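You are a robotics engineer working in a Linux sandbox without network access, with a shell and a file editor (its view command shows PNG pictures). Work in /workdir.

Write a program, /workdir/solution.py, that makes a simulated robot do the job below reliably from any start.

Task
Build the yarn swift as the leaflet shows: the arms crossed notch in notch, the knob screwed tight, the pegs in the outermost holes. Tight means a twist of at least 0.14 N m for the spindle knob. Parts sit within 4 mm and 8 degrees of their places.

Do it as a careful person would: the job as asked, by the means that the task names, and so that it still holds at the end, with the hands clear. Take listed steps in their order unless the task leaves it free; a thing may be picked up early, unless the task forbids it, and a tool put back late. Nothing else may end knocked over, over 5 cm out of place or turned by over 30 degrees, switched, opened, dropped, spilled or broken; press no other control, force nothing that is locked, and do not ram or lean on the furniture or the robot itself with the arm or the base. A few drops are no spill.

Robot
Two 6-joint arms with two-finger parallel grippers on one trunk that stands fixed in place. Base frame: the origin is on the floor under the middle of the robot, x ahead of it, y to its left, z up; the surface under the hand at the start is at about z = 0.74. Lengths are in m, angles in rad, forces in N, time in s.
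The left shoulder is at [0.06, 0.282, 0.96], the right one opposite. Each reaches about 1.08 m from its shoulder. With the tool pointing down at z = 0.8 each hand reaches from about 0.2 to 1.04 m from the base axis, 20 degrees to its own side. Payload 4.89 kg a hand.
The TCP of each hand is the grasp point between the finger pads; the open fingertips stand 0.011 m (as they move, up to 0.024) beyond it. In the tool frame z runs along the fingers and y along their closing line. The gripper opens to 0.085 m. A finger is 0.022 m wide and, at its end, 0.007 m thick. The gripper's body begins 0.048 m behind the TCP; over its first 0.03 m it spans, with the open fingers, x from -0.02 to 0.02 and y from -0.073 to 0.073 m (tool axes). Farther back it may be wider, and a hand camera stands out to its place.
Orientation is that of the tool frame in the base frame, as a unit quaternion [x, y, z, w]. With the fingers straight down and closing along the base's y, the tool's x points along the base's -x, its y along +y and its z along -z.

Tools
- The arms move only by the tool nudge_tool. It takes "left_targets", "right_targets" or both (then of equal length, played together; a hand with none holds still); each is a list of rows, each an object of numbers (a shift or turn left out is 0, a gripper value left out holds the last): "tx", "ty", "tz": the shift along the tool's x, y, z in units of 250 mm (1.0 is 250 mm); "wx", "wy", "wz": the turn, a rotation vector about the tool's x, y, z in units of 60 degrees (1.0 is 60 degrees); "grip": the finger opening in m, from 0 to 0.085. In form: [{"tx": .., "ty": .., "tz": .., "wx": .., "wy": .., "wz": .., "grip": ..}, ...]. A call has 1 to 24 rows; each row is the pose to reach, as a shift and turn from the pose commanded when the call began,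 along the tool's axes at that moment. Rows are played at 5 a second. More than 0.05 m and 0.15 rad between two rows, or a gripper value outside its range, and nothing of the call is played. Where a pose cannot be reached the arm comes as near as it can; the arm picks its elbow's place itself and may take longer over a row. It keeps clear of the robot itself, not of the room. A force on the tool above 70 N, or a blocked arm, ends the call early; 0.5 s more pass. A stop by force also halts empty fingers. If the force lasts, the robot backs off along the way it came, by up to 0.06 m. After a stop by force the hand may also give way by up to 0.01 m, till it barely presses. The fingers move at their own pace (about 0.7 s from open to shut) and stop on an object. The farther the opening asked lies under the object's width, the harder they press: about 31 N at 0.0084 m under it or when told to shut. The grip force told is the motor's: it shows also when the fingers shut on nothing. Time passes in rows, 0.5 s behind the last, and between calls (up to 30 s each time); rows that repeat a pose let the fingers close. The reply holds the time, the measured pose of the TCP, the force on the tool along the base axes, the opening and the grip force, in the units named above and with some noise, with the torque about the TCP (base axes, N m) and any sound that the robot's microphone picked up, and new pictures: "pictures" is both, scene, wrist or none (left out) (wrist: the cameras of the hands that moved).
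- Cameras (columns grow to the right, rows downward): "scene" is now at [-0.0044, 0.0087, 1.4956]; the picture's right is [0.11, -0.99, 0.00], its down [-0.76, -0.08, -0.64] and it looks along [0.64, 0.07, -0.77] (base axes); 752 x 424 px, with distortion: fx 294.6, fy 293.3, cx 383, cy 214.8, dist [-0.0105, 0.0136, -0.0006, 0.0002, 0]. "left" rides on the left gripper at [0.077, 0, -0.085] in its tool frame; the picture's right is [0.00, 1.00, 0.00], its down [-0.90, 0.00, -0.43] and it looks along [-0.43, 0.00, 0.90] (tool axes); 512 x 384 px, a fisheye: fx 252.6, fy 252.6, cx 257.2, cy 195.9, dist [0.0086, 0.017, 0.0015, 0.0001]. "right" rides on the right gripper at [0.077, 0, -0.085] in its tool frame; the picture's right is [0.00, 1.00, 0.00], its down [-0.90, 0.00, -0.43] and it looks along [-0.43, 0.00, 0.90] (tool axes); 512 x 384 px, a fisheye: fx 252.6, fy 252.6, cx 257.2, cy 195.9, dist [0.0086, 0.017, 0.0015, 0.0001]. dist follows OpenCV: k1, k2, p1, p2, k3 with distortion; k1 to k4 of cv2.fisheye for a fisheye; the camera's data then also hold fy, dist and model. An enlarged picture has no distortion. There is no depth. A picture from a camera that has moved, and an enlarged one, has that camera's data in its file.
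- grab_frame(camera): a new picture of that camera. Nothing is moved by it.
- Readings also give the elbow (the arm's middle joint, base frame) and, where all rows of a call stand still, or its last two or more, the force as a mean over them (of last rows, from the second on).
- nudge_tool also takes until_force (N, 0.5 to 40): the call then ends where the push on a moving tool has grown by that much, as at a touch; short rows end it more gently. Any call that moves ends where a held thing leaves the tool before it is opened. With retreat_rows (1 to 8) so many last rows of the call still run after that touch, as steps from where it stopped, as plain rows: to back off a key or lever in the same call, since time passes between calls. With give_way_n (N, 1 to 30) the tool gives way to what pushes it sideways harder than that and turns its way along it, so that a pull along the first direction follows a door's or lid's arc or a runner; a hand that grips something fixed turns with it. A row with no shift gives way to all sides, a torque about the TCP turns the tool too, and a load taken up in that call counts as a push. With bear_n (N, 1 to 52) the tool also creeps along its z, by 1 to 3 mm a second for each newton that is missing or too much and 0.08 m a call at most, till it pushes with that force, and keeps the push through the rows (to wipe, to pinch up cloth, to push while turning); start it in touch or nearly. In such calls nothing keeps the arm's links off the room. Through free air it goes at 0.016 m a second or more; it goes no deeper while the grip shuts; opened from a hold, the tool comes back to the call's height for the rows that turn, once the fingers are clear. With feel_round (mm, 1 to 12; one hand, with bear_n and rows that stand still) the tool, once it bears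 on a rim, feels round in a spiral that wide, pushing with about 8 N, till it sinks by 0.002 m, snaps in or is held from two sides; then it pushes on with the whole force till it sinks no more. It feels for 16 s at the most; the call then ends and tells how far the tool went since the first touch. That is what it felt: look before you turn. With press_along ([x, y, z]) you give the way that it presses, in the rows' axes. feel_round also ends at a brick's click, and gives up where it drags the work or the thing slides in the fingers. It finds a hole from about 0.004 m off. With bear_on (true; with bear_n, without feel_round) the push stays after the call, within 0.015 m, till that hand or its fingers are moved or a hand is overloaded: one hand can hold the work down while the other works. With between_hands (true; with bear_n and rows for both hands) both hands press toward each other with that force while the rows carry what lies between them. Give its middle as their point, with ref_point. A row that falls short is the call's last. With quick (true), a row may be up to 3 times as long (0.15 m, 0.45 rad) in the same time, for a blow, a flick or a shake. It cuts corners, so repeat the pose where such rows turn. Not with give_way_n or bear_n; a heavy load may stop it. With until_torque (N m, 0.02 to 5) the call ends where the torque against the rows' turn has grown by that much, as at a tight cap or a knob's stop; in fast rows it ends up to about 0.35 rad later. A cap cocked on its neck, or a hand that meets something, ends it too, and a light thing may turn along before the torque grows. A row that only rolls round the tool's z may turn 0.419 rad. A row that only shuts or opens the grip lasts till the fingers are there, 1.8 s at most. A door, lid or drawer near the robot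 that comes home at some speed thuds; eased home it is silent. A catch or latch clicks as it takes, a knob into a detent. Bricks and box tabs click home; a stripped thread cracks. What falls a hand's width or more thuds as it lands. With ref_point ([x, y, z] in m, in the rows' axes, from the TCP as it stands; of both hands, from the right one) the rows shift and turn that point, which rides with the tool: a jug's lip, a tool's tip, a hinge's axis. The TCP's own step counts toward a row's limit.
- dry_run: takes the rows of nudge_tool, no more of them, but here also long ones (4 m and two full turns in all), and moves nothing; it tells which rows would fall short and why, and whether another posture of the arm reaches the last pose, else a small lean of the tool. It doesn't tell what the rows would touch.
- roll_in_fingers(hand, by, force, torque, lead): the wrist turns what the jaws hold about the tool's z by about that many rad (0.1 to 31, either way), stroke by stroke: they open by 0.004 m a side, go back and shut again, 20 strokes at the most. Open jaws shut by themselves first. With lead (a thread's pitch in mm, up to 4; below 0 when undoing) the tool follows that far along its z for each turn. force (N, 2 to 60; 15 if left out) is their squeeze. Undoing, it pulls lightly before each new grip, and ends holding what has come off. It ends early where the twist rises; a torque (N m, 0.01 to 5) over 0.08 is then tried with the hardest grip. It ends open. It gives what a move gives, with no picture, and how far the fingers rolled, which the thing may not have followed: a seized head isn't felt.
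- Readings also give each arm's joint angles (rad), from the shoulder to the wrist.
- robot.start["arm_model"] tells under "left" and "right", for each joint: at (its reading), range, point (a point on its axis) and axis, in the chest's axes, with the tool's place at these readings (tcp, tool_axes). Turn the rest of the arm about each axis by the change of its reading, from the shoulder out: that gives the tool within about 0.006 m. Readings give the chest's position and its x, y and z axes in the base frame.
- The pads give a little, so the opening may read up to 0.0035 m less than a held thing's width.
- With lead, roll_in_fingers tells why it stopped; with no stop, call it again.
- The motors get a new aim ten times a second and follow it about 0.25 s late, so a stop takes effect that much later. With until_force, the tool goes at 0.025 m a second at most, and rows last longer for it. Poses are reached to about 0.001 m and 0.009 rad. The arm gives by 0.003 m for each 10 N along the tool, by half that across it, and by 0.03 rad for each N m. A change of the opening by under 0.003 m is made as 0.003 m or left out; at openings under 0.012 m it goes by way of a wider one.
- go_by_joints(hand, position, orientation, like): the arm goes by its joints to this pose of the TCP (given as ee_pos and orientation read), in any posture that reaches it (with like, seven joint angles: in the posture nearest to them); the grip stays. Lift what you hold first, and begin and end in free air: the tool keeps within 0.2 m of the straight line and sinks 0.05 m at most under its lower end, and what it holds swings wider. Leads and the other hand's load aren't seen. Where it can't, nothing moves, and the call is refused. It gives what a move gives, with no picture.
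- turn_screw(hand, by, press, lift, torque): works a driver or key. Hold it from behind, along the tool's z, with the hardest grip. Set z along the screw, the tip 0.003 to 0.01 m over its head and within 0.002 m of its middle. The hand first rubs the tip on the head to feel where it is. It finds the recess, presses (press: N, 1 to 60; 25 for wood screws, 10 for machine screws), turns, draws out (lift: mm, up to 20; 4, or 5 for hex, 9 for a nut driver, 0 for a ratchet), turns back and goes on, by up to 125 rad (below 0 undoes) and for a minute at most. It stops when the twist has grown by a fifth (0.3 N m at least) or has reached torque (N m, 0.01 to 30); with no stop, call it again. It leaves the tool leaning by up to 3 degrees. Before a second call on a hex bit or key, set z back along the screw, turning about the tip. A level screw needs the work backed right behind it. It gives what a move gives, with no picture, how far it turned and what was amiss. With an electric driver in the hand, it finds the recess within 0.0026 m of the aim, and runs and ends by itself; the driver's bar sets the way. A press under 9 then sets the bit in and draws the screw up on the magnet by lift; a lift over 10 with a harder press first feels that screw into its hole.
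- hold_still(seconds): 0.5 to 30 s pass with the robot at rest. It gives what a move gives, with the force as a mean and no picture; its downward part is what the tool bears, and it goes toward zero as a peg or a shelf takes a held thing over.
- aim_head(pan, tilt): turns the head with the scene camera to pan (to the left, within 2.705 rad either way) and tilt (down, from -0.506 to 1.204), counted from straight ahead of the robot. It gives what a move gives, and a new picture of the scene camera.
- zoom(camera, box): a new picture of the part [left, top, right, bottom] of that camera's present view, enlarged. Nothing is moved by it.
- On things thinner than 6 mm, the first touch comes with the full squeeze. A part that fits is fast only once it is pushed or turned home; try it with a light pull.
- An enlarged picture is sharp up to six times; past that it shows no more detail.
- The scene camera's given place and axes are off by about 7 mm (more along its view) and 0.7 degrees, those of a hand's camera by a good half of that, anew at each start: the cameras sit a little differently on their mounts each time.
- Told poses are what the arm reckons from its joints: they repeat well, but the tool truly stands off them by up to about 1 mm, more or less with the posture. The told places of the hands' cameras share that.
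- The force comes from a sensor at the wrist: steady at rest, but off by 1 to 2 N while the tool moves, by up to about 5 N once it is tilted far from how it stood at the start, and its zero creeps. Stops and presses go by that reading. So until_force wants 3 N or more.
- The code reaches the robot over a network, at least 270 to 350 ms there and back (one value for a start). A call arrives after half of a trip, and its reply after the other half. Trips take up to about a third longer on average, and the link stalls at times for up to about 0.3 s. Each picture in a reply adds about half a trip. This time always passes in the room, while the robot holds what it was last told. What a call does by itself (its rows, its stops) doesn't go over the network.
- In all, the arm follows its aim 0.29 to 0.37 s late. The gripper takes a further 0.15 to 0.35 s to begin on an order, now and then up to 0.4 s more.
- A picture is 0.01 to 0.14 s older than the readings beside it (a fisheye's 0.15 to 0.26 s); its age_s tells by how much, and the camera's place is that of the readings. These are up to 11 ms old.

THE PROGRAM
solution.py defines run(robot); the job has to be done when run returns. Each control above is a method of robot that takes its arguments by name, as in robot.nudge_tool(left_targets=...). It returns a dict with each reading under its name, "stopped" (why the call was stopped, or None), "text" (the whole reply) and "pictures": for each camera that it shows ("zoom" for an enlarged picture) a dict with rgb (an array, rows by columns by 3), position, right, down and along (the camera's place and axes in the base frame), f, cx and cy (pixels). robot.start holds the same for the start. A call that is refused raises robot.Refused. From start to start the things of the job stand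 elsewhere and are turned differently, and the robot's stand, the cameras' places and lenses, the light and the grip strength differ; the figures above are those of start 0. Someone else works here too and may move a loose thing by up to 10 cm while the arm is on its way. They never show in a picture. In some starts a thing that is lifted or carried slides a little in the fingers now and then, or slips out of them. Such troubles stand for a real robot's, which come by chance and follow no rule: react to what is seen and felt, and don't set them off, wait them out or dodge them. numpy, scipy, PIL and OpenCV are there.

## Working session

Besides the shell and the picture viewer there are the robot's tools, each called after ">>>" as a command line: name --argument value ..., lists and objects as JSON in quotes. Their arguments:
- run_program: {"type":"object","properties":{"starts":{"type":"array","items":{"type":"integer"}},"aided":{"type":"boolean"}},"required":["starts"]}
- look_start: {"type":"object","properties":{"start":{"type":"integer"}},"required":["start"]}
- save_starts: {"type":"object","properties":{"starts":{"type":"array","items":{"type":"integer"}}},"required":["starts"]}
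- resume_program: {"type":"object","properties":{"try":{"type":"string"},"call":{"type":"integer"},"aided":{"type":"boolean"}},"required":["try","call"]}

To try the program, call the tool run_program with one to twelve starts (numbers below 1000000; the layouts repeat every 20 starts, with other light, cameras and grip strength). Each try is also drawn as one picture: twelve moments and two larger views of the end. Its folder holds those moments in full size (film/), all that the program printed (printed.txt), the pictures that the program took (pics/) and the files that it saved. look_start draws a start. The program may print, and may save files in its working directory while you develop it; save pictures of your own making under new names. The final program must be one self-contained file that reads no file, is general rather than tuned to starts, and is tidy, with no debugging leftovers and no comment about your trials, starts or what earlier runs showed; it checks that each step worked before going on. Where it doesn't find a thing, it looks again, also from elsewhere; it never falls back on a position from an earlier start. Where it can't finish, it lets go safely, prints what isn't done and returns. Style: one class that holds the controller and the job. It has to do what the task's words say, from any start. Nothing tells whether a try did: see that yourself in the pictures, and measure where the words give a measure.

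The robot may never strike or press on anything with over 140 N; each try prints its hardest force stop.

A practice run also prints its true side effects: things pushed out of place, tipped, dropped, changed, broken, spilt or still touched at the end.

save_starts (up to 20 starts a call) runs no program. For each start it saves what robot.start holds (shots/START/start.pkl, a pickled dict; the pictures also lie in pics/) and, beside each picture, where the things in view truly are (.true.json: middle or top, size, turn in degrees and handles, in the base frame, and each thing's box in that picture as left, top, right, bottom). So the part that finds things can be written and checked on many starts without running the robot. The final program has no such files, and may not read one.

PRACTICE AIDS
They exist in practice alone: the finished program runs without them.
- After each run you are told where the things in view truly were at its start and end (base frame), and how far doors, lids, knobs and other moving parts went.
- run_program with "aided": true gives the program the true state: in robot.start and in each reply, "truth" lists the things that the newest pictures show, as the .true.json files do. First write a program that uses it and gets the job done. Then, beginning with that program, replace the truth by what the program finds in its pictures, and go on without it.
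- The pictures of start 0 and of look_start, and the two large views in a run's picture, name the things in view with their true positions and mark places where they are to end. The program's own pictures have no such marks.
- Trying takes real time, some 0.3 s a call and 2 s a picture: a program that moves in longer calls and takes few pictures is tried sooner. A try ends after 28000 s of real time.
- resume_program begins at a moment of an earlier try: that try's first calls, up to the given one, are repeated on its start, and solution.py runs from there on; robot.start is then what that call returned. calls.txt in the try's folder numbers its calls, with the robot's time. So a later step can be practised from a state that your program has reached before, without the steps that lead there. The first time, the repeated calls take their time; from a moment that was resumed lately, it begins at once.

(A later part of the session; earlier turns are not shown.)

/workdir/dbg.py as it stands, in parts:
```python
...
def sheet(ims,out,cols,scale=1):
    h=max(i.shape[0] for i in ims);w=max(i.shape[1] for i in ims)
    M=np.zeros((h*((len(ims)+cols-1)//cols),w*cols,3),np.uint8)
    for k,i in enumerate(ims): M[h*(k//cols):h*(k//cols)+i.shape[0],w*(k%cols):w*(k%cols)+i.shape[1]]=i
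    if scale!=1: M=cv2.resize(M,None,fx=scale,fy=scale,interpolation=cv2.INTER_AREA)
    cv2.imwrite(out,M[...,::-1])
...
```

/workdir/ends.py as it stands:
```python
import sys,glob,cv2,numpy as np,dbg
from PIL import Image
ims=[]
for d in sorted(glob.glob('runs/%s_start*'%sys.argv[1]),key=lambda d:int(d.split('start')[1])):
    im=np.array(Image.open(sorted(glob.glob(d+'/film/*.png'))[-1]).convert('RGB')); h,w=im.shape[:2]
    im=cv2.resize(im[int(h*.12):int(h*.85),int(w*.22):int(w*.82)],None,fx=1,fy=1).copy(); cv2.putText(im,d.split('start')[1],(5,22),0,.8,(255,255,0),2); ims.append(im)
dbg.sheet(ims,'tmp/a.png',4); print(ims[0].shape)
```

>>> run_program --starts '[40,41,42,43,44,45,46,47,48,49]'

```text
start 40: the program ran to its end; ended at 817 s after 324 calls; force stops 0; side effects: none; picture: runs/026_start40/film.png
truly, at the start (base frame, m): swift foot middle [0.66, 0.088, 0.797], turned -90.0 degrees; spindle column middle [0.521, 0.422, 0.767], turned -101.0 degrees; thrust ring middle [0.541, 0.52, 0.749], turned -101.0 degrees; nylon collar middle [0.537, -0.332, 0.749], turned -180.0 degrees; swift arm middle [0.459, 0.085, 0.762], turned -87.0 degrees; swift arm middle [0.509, 0.088, 0.762], turned -87.0 degrees; swift peg middle [0.628, 0.498, 0.791], turned -101.0 degrees; yarn roller middle [0.707, 0.482, 0.772], turned -101.0 degrees; swift peg middle [0.611, 0.41, 0.791], turned -101.0 degrees; yarn roller middle [0.689, 0.394, 0.772], turned -101.0 degrees; swift peg middle [0.593, -0.216, 0.791], turned -87.0 degrees; yarn roller middle [0.724, -0.249, 0.772], turned 9.0 degrees; swift peg middle [0.598, -0.306, 0.791], turned -87.0 degrees; yarn roller middle [0.641, -0.287, 0.772], turned -86.0 degrees; spindle knob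 middle [0.526, -0.272, 0.757], turned -40.0 degrees; spindle parts tray middle [0.619, 0.454, 0.751], turned -101.0 degrees
truly, at the end (base frame, m): swift foot middle [0.66, 0.088, 0.797], turned -90.0 degrees; spindle column middle [0.66, 0.088, 0.784], turned -119.0 degrees; thrust ring middle [0.66, 0.088, 0.811], turned -119.0 degrees; nylon collar middle [0.66, 0.088, 0.837], turned -128.0 degrees; swift arm middle [0.659, 0.088, 0.824], turned -91.0 degrees; swift arm middle [0.66, 0.088, 0.824], turned -1.0 degrees; swift peg middle [0.824, 0.085, 0.861], turned -117.0 degrees; yarn roller middle [0.661, 0.252, 0.866], turned -105.0 degrees; swift peg middle [0.661, 0.253, 0.861], turned -106.0 degrees; yarn roller middle [0.824, 0.085, 0.866], turned -116.0 degrees; swift peg middle [0.495, 0.091, 0.861], turned -35.0 degrees; yarn roller middle [0.657, -0.077, 0.866], turned 28.0 degrees; swift peg middle [0.657, -0.078, 0.861], turned -70.0 degrees; yarn roller middle [0.494, 0.091, 0.866], turned -48.0 degrees; spindle knob middle [0.66, 0.088, 0.854], turned 0.0 degrees; spindle parts tray middle [0.619, 0.454, 0.751], turned -101.0 degrees
The knob is tight at 0.25 N m.
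The swift is built.

start 41: the program ran to its end; ended at 838 s after 321 calls; force stops 0; side effects: none; picture: runs/026_start41/film.png
truly, at the start (base frame, m): swift foot middle [0.56, -0.012, 0.797], turned -90.0 degrees; spindle column middle [0.412, 0.295, 0.767], turned -91.0 degrees; thrust ring middle [0.413, 0.395, 0.749], turned -91.0 degrees; nylon collar middle [0.536, -0.307, 0.749], turned 78.0 degrees; swift arm middle [0.361, -0.012, 0.762], turned -94.0 degrees; swift arm middle [0.41, -0.016, 0.762], turned -94.0 degrees; swift peg middle [0.503, 0.389, 0.791], turned -91.0 degrees; yarn roller middle [0.583, 0.388, 0.772], turned -91.0 degrees; swift peg middle [0.502, 0.299, 0.791], turned -91.0 degrees; yarn roller middle [0.582, 0.298, 0.772], turned -91.0 degrees; swift peg middle [0.494, -0.314, 0.791], turned -87.0 degrees; yarn roller middle [0.619, -0.343, 0.772], turned 103.0 degrees; swift peg middle [0.499, -0.404, 0.791], turned -87.0 degrees; yarn roller middle [0.551, -0.393, 0.772], turned 114.0 degrees; spindle knob middle [0.548, -0.453, 0.757], turned -39.0 degrees; spindle parts tray middle [0.503, 0.344, 0.751], turned -91.0 degrees
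truly, at the end (base frame, m): swift foot middle [0.56, -0.012, 0.797], turned -90.0 degrees; spindle column middle [0.56, -0.012, 0.784], turned -120.0 degrees; thrust ring middle [0.56, -0.012, 0.811], turned -120.0 degrees; nylon collar middle [0.56, -0.012, 0.837], turned 106.0 degrees; swift arm middle [0.56, -0.012, 0.824], turned -90.0 degrees; swift arm middle [0.56, -0.012, 0.824], turned 0.0 degrees; swift peg middle [0.395, -0.013, 0.861], turned -128.0 degrees; yarn roller middle [0.56, 0.152, 0.866], turned -105.0 degrees; swift peg middle [0.56, 0.152, 0.861], turned -106.0 degrees; yarn roller middle [0.395, -0.014, 0.866], turned -129.0 degrees; swift peg middle [0.725, -0.011, 0.861], turned -64.0 degrees; yarn roller middle [0.725, -0.011, 0.866], turned 134.0 degrees; swift peg middle [0.56, -0.177, 0.861], turned -75.0 degrees; yarn roller middle [0.561, -0.178, 0.866], turned 133.0 degrees; spindle knob middle [0.56, -0.012, 0.854], turned 75.0 degrees; spindle parts tray middle [0.503, 0.344, 0.751], turned -91.0 degrees
The knob is tight at 0.21 N m.
The swift is built.

start 42: the program ran to its end; ended at 830 s after 324 calls; force stops 0; side effects: none; picture: runs/026_start42/film.png
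truly, at the start (base frame, m): swift foot middle [0.61, 0.088, 0.797], turned -90.0 degrees; spindle column middle [0.462, 0.407, 0.767], turned -90.0 degrees; thrust ring middle [0.463, 0.507, 0.749], turned -90.0 degrees; nylon collar middle [0.431, -0.214, 0.749], turned 21.0 degrees; swift arm middle [0.418, 0.088, 0.762], turned -94.0 degrees; swift arm middle [0.468, 0.085, 0.762], turned -94.0 degrees; swift peg middle [0.553, 0.502, 0.791], turned -90.0 degrees; yarn roller middle [0.633, 0.501, 0.772], turned -90.0 degrees; swift peg middle [0.552, 0.412, 0.791], turned -90.0 degrees; yarn roller middle [0.632, 0.411, 0.772], turned -90.0 degrees; swift peg middle [0.55, -0.197, 0.791], turned -90.0 degrees; yarn roller middle [0.503, -0.243, 0.772], turned 168.0 degrees; swift peg middle [0.55, -0.287, 0.791], turned -90.0 degrees; yarn roller middle [0.525, -0.342, 0.772], turned -64.0 degrees; spindle knob middle [0.432, -0.271, 0.757], turned -179.0 degrees; spindle parts tray middle [0.553, 0.457, 0.751], turned -90.0 degrees
truly, at the end (base frame, m): swift foot middle [0.61, 0.088, 0.797], turned -90.0 degrees; spindle column middle [0.611, 0.088, 0.784], turned -109.0 degrees; thrust ring middle [0.611, 0.088, 0.811], turned -109.0 degrees; nylon collar middle [0.61, 0.088, 0.837], turned 54.0 degrees; swift arm middle [0.61, 0.088, 0.824], turned -89.0 degrees; swift arm middle [0.61, 0.088, 0.824], turned 1.0 degrees; swift peg middle [0.774, 0.09, 0.861], turned -106.0 degrees; yarn roller middle [0.609, 0.253, 0.866], turned -94.0 degrees; swift peg middle [0.608, 0.253, 0.861], turned -94.0 degrees; yarn roller middle [0.774, 0.09, 0.866], turned -105.0 degrees; swift peg middle [0.445, 0.086, 0.861], turned -48.0 degrees; yarn roller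 middle [0.613, -0.077, 0.866], turned -172.0 degrees; swift peg middle [0.612, -0.077, 0.861], turned -70.0 degrees; yarn roller middle [0.446, 0.086, 0.866], turned -27.0 degrees; spindle knob middle [0.61, 0.088, 0.854], turned -141.0 degrees; spindle parts tray middle [0.553, 0.457, 0.751], turned -90.0 degrees
The knob is tight at 0.25 N m.
The swift is built.

start 43: the program ran to its end; ended at 821 s after 334 calls; force stops 0; side effects: none; picture: runs/026_start43/film.png
truly, at the start (base frame, m): 
truly, at the end (base frame, m): swift foot middle [0.71, 0.088, 0.797], turned -90.0 degrees; spindle column middle [0.71, 0.088, 0.784], turned -102.0 degrees; thrust ring middle [0.711, 0.088, 0.811], turned -89.0 degrees; nylon collar middle [0.71, 0.088, 0.837], turned -10.0 degrees; swift arm middle [0.71, 0.088, 0.824], turned -89.0 degrees; swift arm middle [0.71, 0.088, 0.824], turned 0.0 degrees; swift peg middle [0.875, 0.089, 0.861], turned -99.0 degrees; yarn roller middle [0.708, 0.252, 0.866], turned -89.0 degrees; swift peg middle [0.708, 0.253, 0.861], turned -89.0 degrees; yarn roller middle [0.875, 0.089, 0.866], turned -99.0 degrees; swift peg middle [0.545, 0.086, 0.861], turned -54.0 degrees; yarn roller middle [0.545, 0.086, 0.866], turned 103.0 degrees; swift peg middle [0.712, -0.078, 0.861], turned -72.0 degrees; yarn roller middle [0.712, -0.077, 0.866], turned 160.0 degrees; spindle knob middle [0.71, 0.088, 0.854], turned -111.0 degrees; spindle parts tray middle [0.666, 0.443, 0.751], turned -86.0 degrees
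Trouble with the ring: the ring is not where it was
The knob is tight at 0.21 N m.
The swift is built.

start 44: the program ran to its end; ended at 821 s after 321 calls; force stops 0; side effects: none; picture: runs/026_start44/film.png
truly, at the start (base frame, m): swift foot middle [0.61, 0.088, 0.797], turned -90.0 degrees; spindle column middle [0.473, 0.423, 0.767], turned -95.0 degrees; thrust ring middle [0.481, 0.523, 0.749], turned -95.0 degrees; nylon collar middle [0.425, -0.271, 0.749], turned 101.0 degrees; swift arm middle [0.42, 0.087, 0.762], turned -88.0 degrees; swift arm middle [0.47, 0.089, 0.762], turned -88.0 degrees; swift peg middle [0.571, 0.511, 0.791], turned -95.0 degrees; yarn roller middle [0.65, 0.504, 0.772], turned -95.0 degrees; swift peg middle [0.563, 0.421, 0.791], turned -95.0 degrees; yarn roller middle [0.643, 0.415, 0.772], turned -95.0 degrees; swift peg middle [0.543, -0.21, 0.791], turned -87.0 degrees; yarn roller middle [0.48, -0.225, 0.772], turned -55.0 degrees; swift peg middle [0.547, -0.3, 0.791], turned -87.0 degrees; yarn roller middle [0.671, -0.288, 0.772], turned -23.0 degrees; spindle knob middle [0.481, -0.331, 0.757], turned 146.0 degrees; swift peg tray middle [0.545, -0.255, 0.751], turned -87.0 degrees
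truly, at the end (base frame, m): swift foot middle [0.61, 0.088, 0.797], turned -90.0 degrees; spindle column middle [0.61, 0.088, 0.784], turned -114.0 degrees; thrust ring middle [0.61, 0.088, 0.811], turned -114.0 degrees; nylon collar middle [0.61, 0.088, 0.837], turned 146.0 degrees; swift arm middle [0.61, 0.088, 0.824], turned -90.0 degrees; swift arm middle [0.61, 0.088, 0.824], turned 0.0 degrees; swift peg middle [0.775, 0.088, 0.861], turned -124.0 degrees; yarn roller middle [0.61, 0.252, 0.866], turned -98.0 degrees; swift peg middle [0.61, 0.253, 0.861], turned -98.0 degrees; yarn roller middle [0.774, 0.088, 0.866], turned -110.0 degrees; swift peg middle [0.446, 0.088, 0.861], turned -47.0 degrees; yarn roller middle [0.61, -0.078, 0.866], turned -35.0 degrees; swift peg middle [0.61, -0.078, 0.861], turned -67.0 degrees; yarn roller middle [0.446, 0.088, 0.866], turned 18.0 degrees; spindle knob middle [0.61, 0.088, 0.854], turned 137.0 degrees; spindle parts tray middle [0.567, 0.466, 0.751], turned -95.0 degrees
The knob is tight at 0.22 N m.
The swift is built.

start 45: the program ran to its end; ended at 883 s after 340 calls; force stops 0; side effects: none; picture: runs/026_start45/film.png
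truly, at the start (base frame, m): swift foot middle [0.61, -0.062, 0.797], turned -90.0 degrees; spindle column middle [0.48, 0.246, 0.767], turned -87.0 degrees; thrust ring middle [0.476, 0.346, 0.749], turned -87.0 degrees; nylon collar middle [0.426, -0.386, 0.749], turned -31.0 degrees; swift arm middle [0.421, -0.058, 0.762], turned -90.0 degrees; swift arm middle [0.471, -0.058, 0.762], turned -90.0 degrees; swift peg middle [0.566, 0.345, 0.791], turned -87.0 degrees; yarn roller middle [0.646, 0.349, 0.772], turned -87.0 degrees; swift peg middle [0.57, 0.255, 0.791], turned -87.0 degrees; yarn roller middle [0.65, 0.259, 0.772], turned -87.0 degrees; swift peg middle [0.55, -0.347, 0.791], turned -90.0 degrees; yarn roller middle [0.679, -0.397, 0.772], turned -14.0 degrees; swift peg middle [0.55, -0.437, 0.791], turned -90.0 degrees; yarn roller middle [0.6, -0.382, 0.772], turned 164.0 degrees; spindle knob middle [0.667, -0.468, 0.757], turned -159.0 degrees; spindle parts tray middle [0.568, 0.3, 0.751], turned -87.0 degrees
truly, at the end (base frame, m): swift foot middle [0.61, -0.062, 0.797], turned -90.0 degrees; spindle column middle [0.61, -0.062, 0.784], turned -118.0 degrees; thrust ring middle [0.61, -0.062, 0.811], turned -118.0 degrees; nylon collar middle [0.61, -0.062, 0.837], turned -2.0 degrees; swift arm middle [0.61, -0.062, 0.824], turned -90.0 degrees; swift arm middle [0.61, -0.062, 0.824], turned 0.0 degrees; swift peg middle [0.445, -0.061, 0.861], turned -123.0 degrees; yarn roller middle [0.611, 0.102, 0.866], turned -105.0 degrees; swift peg middle [0.611, 0.103, 0.861], turned -105.0 degrees; yarn roller middle [0.446, -0.061, 0.866], turned -121.0 degrees; swift peg middle [0.775, -0.063, 0.861], turned -97.0 degrees; yarn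 roller middle [0.775, -0.063, 0.866], turned -4.0 degrees; swift peg middle [0.609, -0.227, 0.861], turned -98.0 degrees; yarn roller middle [0.609, -0.227, 0.866], turned 164.0 degrees; spindle knob middle [0.61, -0.062, 0.854], turned -161.0 degrees; spindle parts tray middle [0.568, 0.3, 0.751], turned -87.0 degrees
Trouble with the upper arm: the upper arm has left the fingers
The knob is tight at 0.25 N m.
The swift is built.

start 46: the program ran to its end; ended at 850 s after 321 calls; force stops 0; side effects: none; picture: runs/026_start46/film.png
truly, at the start (base frame, m): swift foot middle [0.66, -0.062, 0.797], turned -90.0 degrees; spindle column middle [0.501, 0.262, 0.767], turned -90.0 degrees; thrust ring middle [0.502, 0.362, 0.749], turned -90.0 degrees; nylon collar middle [0.538, -0.386, 0.749], turned 14.0 degrees; swift arm middle [0.462, -0.057, 0.762], turned -91.0 degrees; swift arm middle [0.512, -0.058, 0.762], turned -91.0 degrees; swift peg middle [0.592, 0.357, 0.791], turned -90.0 degrees; yarn roller middle [0.672, 0.357, 0.772], turned -90.0 degrees; swift peg middle [0.591, 0.267, 0.791], turned -90.0 degrees; yarn roller middle [0.671, 0.267, 0.772], turned -90.0 degrees; swift peg middle [0.6, -0.347, 0.791], turned -90.0 degrees; yarn roller middle [0.509, -0.321, 0.772], turned -129.0 degrees; swift peg middle [0.6, -0.437, 0.791], turned -90.0 degrees; yarn roller middle [0.654, -0.4, 0.772], turned -54.0 degrees; spindle knob middle [0.535, -0.489, 0.757], turned -140.0 degrees; spindle parts tray middle [0.592, 0.312, 0.751], turned -90.0 degrees
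truly, at the end (base frame, m): swift foot middle [0.66, -0.062, 0.797], turned -90.0 degrees; spindle column middle [0.66, -0.062, 0.784], turned -119.0 degrees; thrust ring middle [0.66, -0.062, 0.811], turned -119.0 degrees; nylon collar middle [0.66, -0.062, 0.837], turned 51.0 degrees; swift arm middle [0.66, -0.062, 0.824], turned -90.0 degrees; swift arm middle [0.66, -0.062, 0.824], turned 0.0 degrees; swift peg middle [0.495, -0.063, 0.861], turned -147.0 degrees; yarn roller middle [0.659, 0.102, 0.866], turned -106.0 degrees; swift peg middle [0.659, 0.103, 0.861], turned -132.0 degrees; yarn roller middle [0.495, -0.063, 0.866], turned -126.0 degrees; swift peg middle [0.825, -0.061, 0.861], turned -53.0 degrees; yarn roller middle [0.66, -0.227, 0.866], turned -123.0 degrees; swift peg middle [0.66, -0.227, 0.861], turned -84.0 degrees; yarn roller middle [0.825, -0.062, 0.866], turned -39.0 degrees; spindle knob middle [0.66, -0.062, 0.854], turned -27.0 degrees; spindle parts tray middle [0.592, 0.312, 0.751], turned -90.0 degrees
The knob is tight at 0.20 N m.
The swift is built.

start 47: the program ran to its end; ended at 837 s after 332 calls; force stops 0; side effects: none; picture: runs/026_start47/film.png
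truly, at the start (base frame, m): swift foot middle [0.61, -0.112, 0.797], turned -90.0 degrees; spindle column middle [0.459, 0.181, 0.767], turned -87.0 degrees; thrust ring middle [0.453, 0.281, 0.749], turned -87.0 degrees; nylon collar middle [0.505, -0.516, 0.749], turned 70.0 degrees; swift arm middle [0.42, -0.111, 0.762], turned -92.0 degrees; swift arm middle [0.47, -0.112, 0.762], turned -92.0 degrees; swift peg middle [0.543, 0.281, 0.791], turned -87.0 degrees; yarn roller middle [0.623, 0.286, 0.772], turned -87.0 degrees; swift peg middle [0.548, 0.191, 0.791], turned -87.0 degrees; yarn roller middle [0.628, 0.196, 0.772], turned -87.0 degrees; swift peg middle [0.543, -0.409, 0.791], turned -87.0 degrees; yarn roller middle [0.465, -0.438, 0.772], turned -106.0 degrees; swift peg middle [0.547, -0.499, 0.791], turned -87.0 degrees; yarn roller middle [0.44, -0.385, 0.772], turned 13.0 degrees; spindle knob middle [0.452, -0.553, 0.757], turned 107.0 degrees; swift peg tray middle [0.545, -0.454, 0.751], turned -87.0 degrees
truly, at the end (base frame, m): swift foot middle [0.61, -0.112, 0.797], turned -90.0 degrees; spindle column middle [0.61, -0.112, 0.784], turned -121.0 degrees; thrust ring middle [0.61, -0.112, 0.811], turned -101.0 degrees; nylon collar middle [0.61, -0.112, 0.837], turned 83.0 degrees; swift arm middle [0.61, -0.112, 0.824], turned -90.0 degrees; swift arm middle [0.61, -0.112, 0.824], turned 0.0 degrees; swift peg middle [0.445, -0.112, 0.861], turned -131.0 degrees; yarn roller middle [0.612, 0.052, 0.866], turned -108.0 degrees; swift peg middle [0.611, 0.053, 0.861], turned -108.0 degrees; yarn roller middle [0.446, -0.113, 0.866], turned -129.0 degrees; swift peg middle [0.775, -0.113, 0.861], turned -74.0 degrees; yarn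 roller middle [0.775, -0.113, 0.866], turned -83.0 degrees; swift peg middle [0.609, -0.277, 0.861], turned -86.0 degrees; yarn roller middle [0.608, -0.277, 0.866], turned 22.0 degrees; spindle knob middle [0.61, -0.112, 0.854], turned -145.0 degrees; spindle parts tray middle [0.546, 0.236, 0.751], turned -87.0 degrees
Trouble with the ring: the ring is not where it was
The knob is tight at 0.23 N m.
The swift is built.

start 48: the program ran to its end; ended at 824 s after 321 calls; force stops 0; side effects: none; picture: runs/026_start48/film.png
truly, at the start (base frame, m): swift foot middle [0.76, 0.038, 0.797], turned -90.0 degrees; spindle column middle [0.643, 0.333, 0.767], turned -86.0 degrees; thrust ring middle [0.637, 0.432, 0.749], turned -86.0 degrees; nylon collar middle [0.626, -0.196, 0.749], turned -177.0 degrees; swift arm middle [0.557, 0.035, 0.762], turned -88.0 degrees; swift arm middle [0.607, 0.037, 0.762], turned -88.0 degrees; swift peg middle [0.727, 0.433, 0.791], turned -86.0 degrees; yarn roller middle [0.807, 0.439, 0.772], turned -86.0 degrees; swift peg middle [0.733, 0.344, 0.791], turned -86.0 degrees; yarn roller middle [0.813, 0.349, 0.772], turned -86.0 degrees; swift peg middle [0.7, -0.247, 0.791], turned -90.0 degrees; yarn roller middle [0.799, -0.291, 0.772], turned 6.0 degrees; swift peg middle [0.7, -0.337, 0.791], turned -90.0 degrees; yarn roller middle [0.669, -0.294, 0.772], turned -23.0 degrees; spindle knob middle [0.604, -0.323, 0.757], turned -25.0 degrees; swift peg tray middle [0.7, -0.292, 0.751], turned -90.0 degrees
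truly, at the end (base frame, m): swift foot middle [0.76, 0.038, 0.797], turned -90.0 degrees; spindle column middle [0.76, 0.038, 0.784], turned -105.0 degrees; thrust ring middle [0.761, 0.038, 0.811], turned -105.0 degrees; nylon collar middle [0.76, 0.038, 0.837], turned -63.0 degrees; swift arm middle [0.76, 0.038, 0.824], turned -91.0 degrees; swift arm middle [0.76, 0.038, 0.824], turned 0.0 degrees; swift peg middle [0.925, 0.037, 0.861], turned -102.0 degrees; yarn roller middle [0.762, 0.202, 0.866], turned -93.0 degrees; swift peg middle [0.762, 0.202, 0.861], turned -92.0 degrees; yarn roller middle [0.925, 0.037, 0.866], turned -102.0 degrees; swift peg middle [0.595, 0.037, 0.861], turned -60.0 degrees; yarn roller middle [0.759, -0.127, 0.866], turned 18.0 degrees; swift peg middle [0.758, -0.127, 0.861], turned -78.0 degrees; yarn roller middle [0.595, 0.037, 0.866], turned 6.0 degrees; spindle knob middle [0.76, 0.038, 0.854], turned 5.0 degrees; spindle parts tray middle [0.73, 0.389, 0.751], turned -86.0 degrees
The knob is tight at 0.22 N m.
The swift is built.

start 49: the program ran to its end; ended at 840 s after 320 calls; force stops 0; side effects: none; picture: runs/026_start49/film.png
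truly, at the start (base frame, m): swift foot middle [0.76, -0.012, 0.797], turned -90.0 degrees; spindle column middle [0.625, 0.307, 0.767], turned -88.0 degrees; thrust ring middle [0.621, 0.407, 0.749], turned -88.0 degrees; nylon collar middle [0.645, -0.329, 0.749], turned 148.0 degrees; swift arm middle [0.561, -0.009, 0.762], turned -93.0 degrees; swift arm middle [0.611, -0.012, 0.762], turned -93.0 degrees; swift peg middle [0.712, 0.405, 0.791], turned -88.0 degrees; yarn roller middle [0.791, 0.408, 0.772], turned -88.0 degrees; swift peg middle [0.715, 0.316, 0.791], turned -88.0 degrees; yarn roller middle [0.795, 0.319, 0.772], turned -88.0 degrees; swift peg middle [0.7, -0.297, 0.791], turned -90.0 degrees; yarn roller middle [0.762, -0.433, 0.772], turned 76.0 degrees; swift peg middle [0.7, -0.387, 0.791], turned -90.0 degrees; yarn roller middle [0.805, -0.371, 0.772], turned 74.0 degrees; spindle knob middle [0.574, -0.328, 0.757], turned 68.0 degrees; spindle parts tray middle [0.713, 0.36, 0.751], turned -88.0 degrees
truly, at the end (base frame, m): swift foot middle [0.76, -0.012, 0.797], turned -90.0 degrees; spindle column middle [0.76, -0.013, 0.784], turned -110.0 degrees; thrust ring middle [0.76, -0.012, 0.811], turned -110.0 degrees; nylon collar middle [0.76, -0.012, 0.837], turned 169.0 degrees; swift arm middle [0.76, -0.012, 0.824], turned -90.0 degrees; swift arm middle [0.76, -0.012, 0.824], turned -1.0 degrees; swift peg middle [0.595, -0.01, 0.861], turned -115.0 degrees; yarn roller middle [0.76, 0.153, 0.866], turned -99.0 degrees; swift peg middle [0.76, 0.153, 0.861], turned -81.0 degrees; yarn roller middle [0.595, -0.01, 0.866], turned -115.0 degrees; swift peg middle [0.925, -0.014, 0.861], turned -73.0 degrees; yarn roller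 middle [0.925, -0.014, 0.866], turned 85.0 degrees; swift peg middle [0.759, -0.178, 0.861], turned -82.0 degrees; yarn roller middle [0.76, -0.178, 0.866], turned 76.0 degrees; spindle knob middle [0.76, -0.012, 0.854], turned 95.0 degrees; spindle parts tray middle [0.713, 0.36, 0.751], turned -88.0 degrees
The knob is tight at 0.22 N m.
The swift is built.
```

```bash
cd /workdir; cmp solution.py runs/026_start49/solution.py && echo same; cp solution.py tmp/solution_026_final.py; python3 ends.py 026; python3 - <<'E'
import glob,numpy as np,cv2,dbg
from PIL import Image
rows=[]
for s,picks in ((43,(0,4,5,6)),(47,(0,4,5,6)),(45,(6,7,8,9))):
    fs=sorted(glob.glob('runs/026_start%d/film/*.png'%s))
    for k in picks:
        im=np.array(Image.open(fs[k]).convert('RGB')); h,w=im.shape[:2]
        im=im[int(h*.15):int(h*.88),int(w*.15):int(w*.75)].copy(); cv2.putText(im,'%d %s'%(s,fs[k].split('_')[-1][:-4]),(5,22),0,.8,(255,255,0),2); rows.append(im)
dbg.sheet(rows,'tmp/b.png',4)
E
```

```text
same
(292, 384, 3)
```

View /workdir/tmp/a.png

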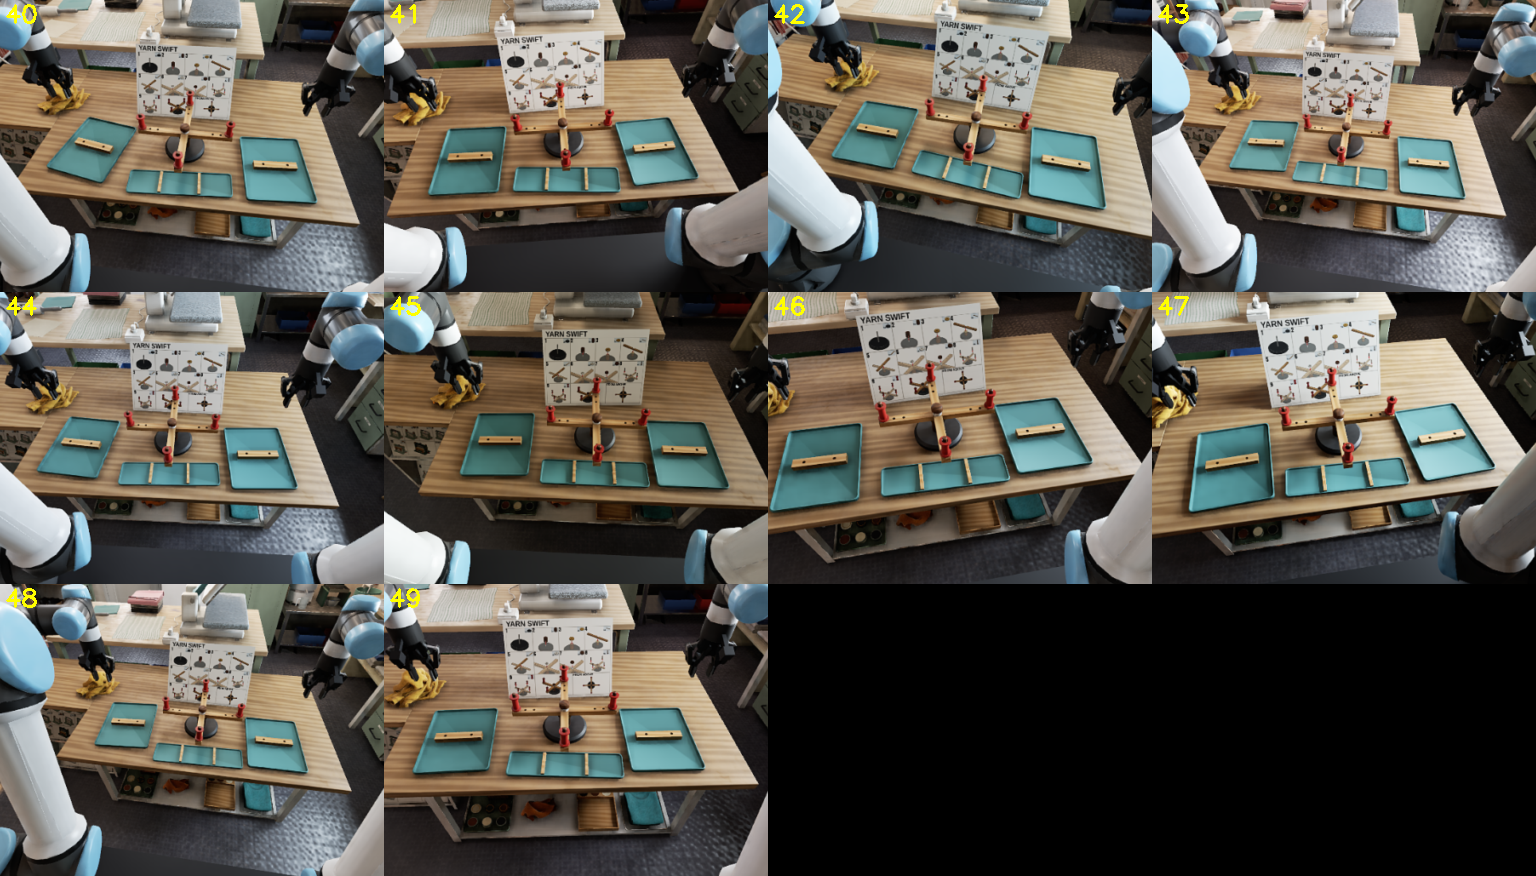

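View /workdir/tmp/b.png

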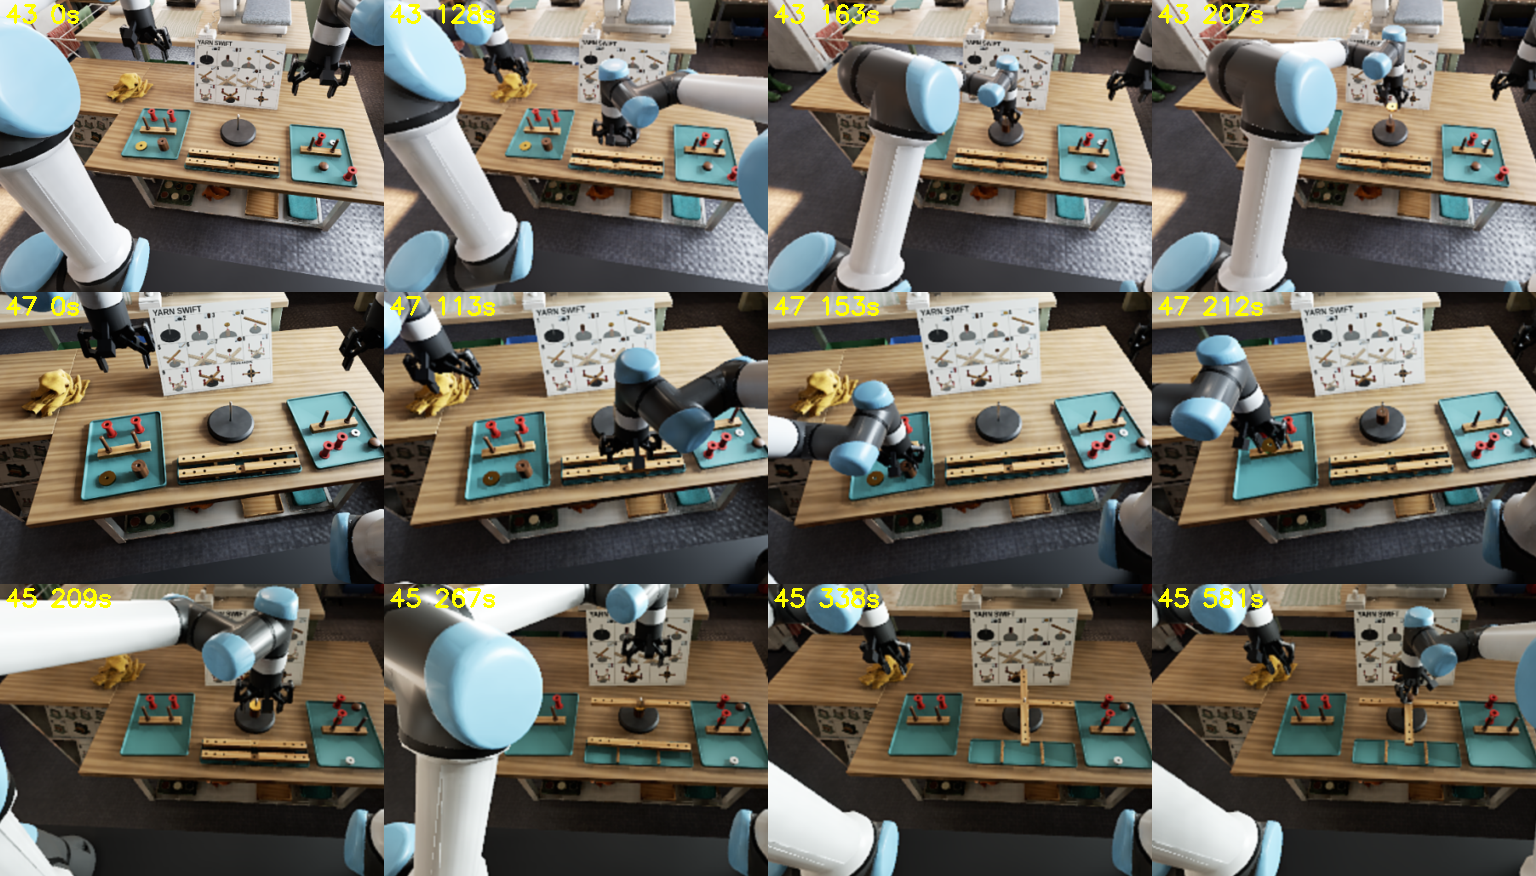

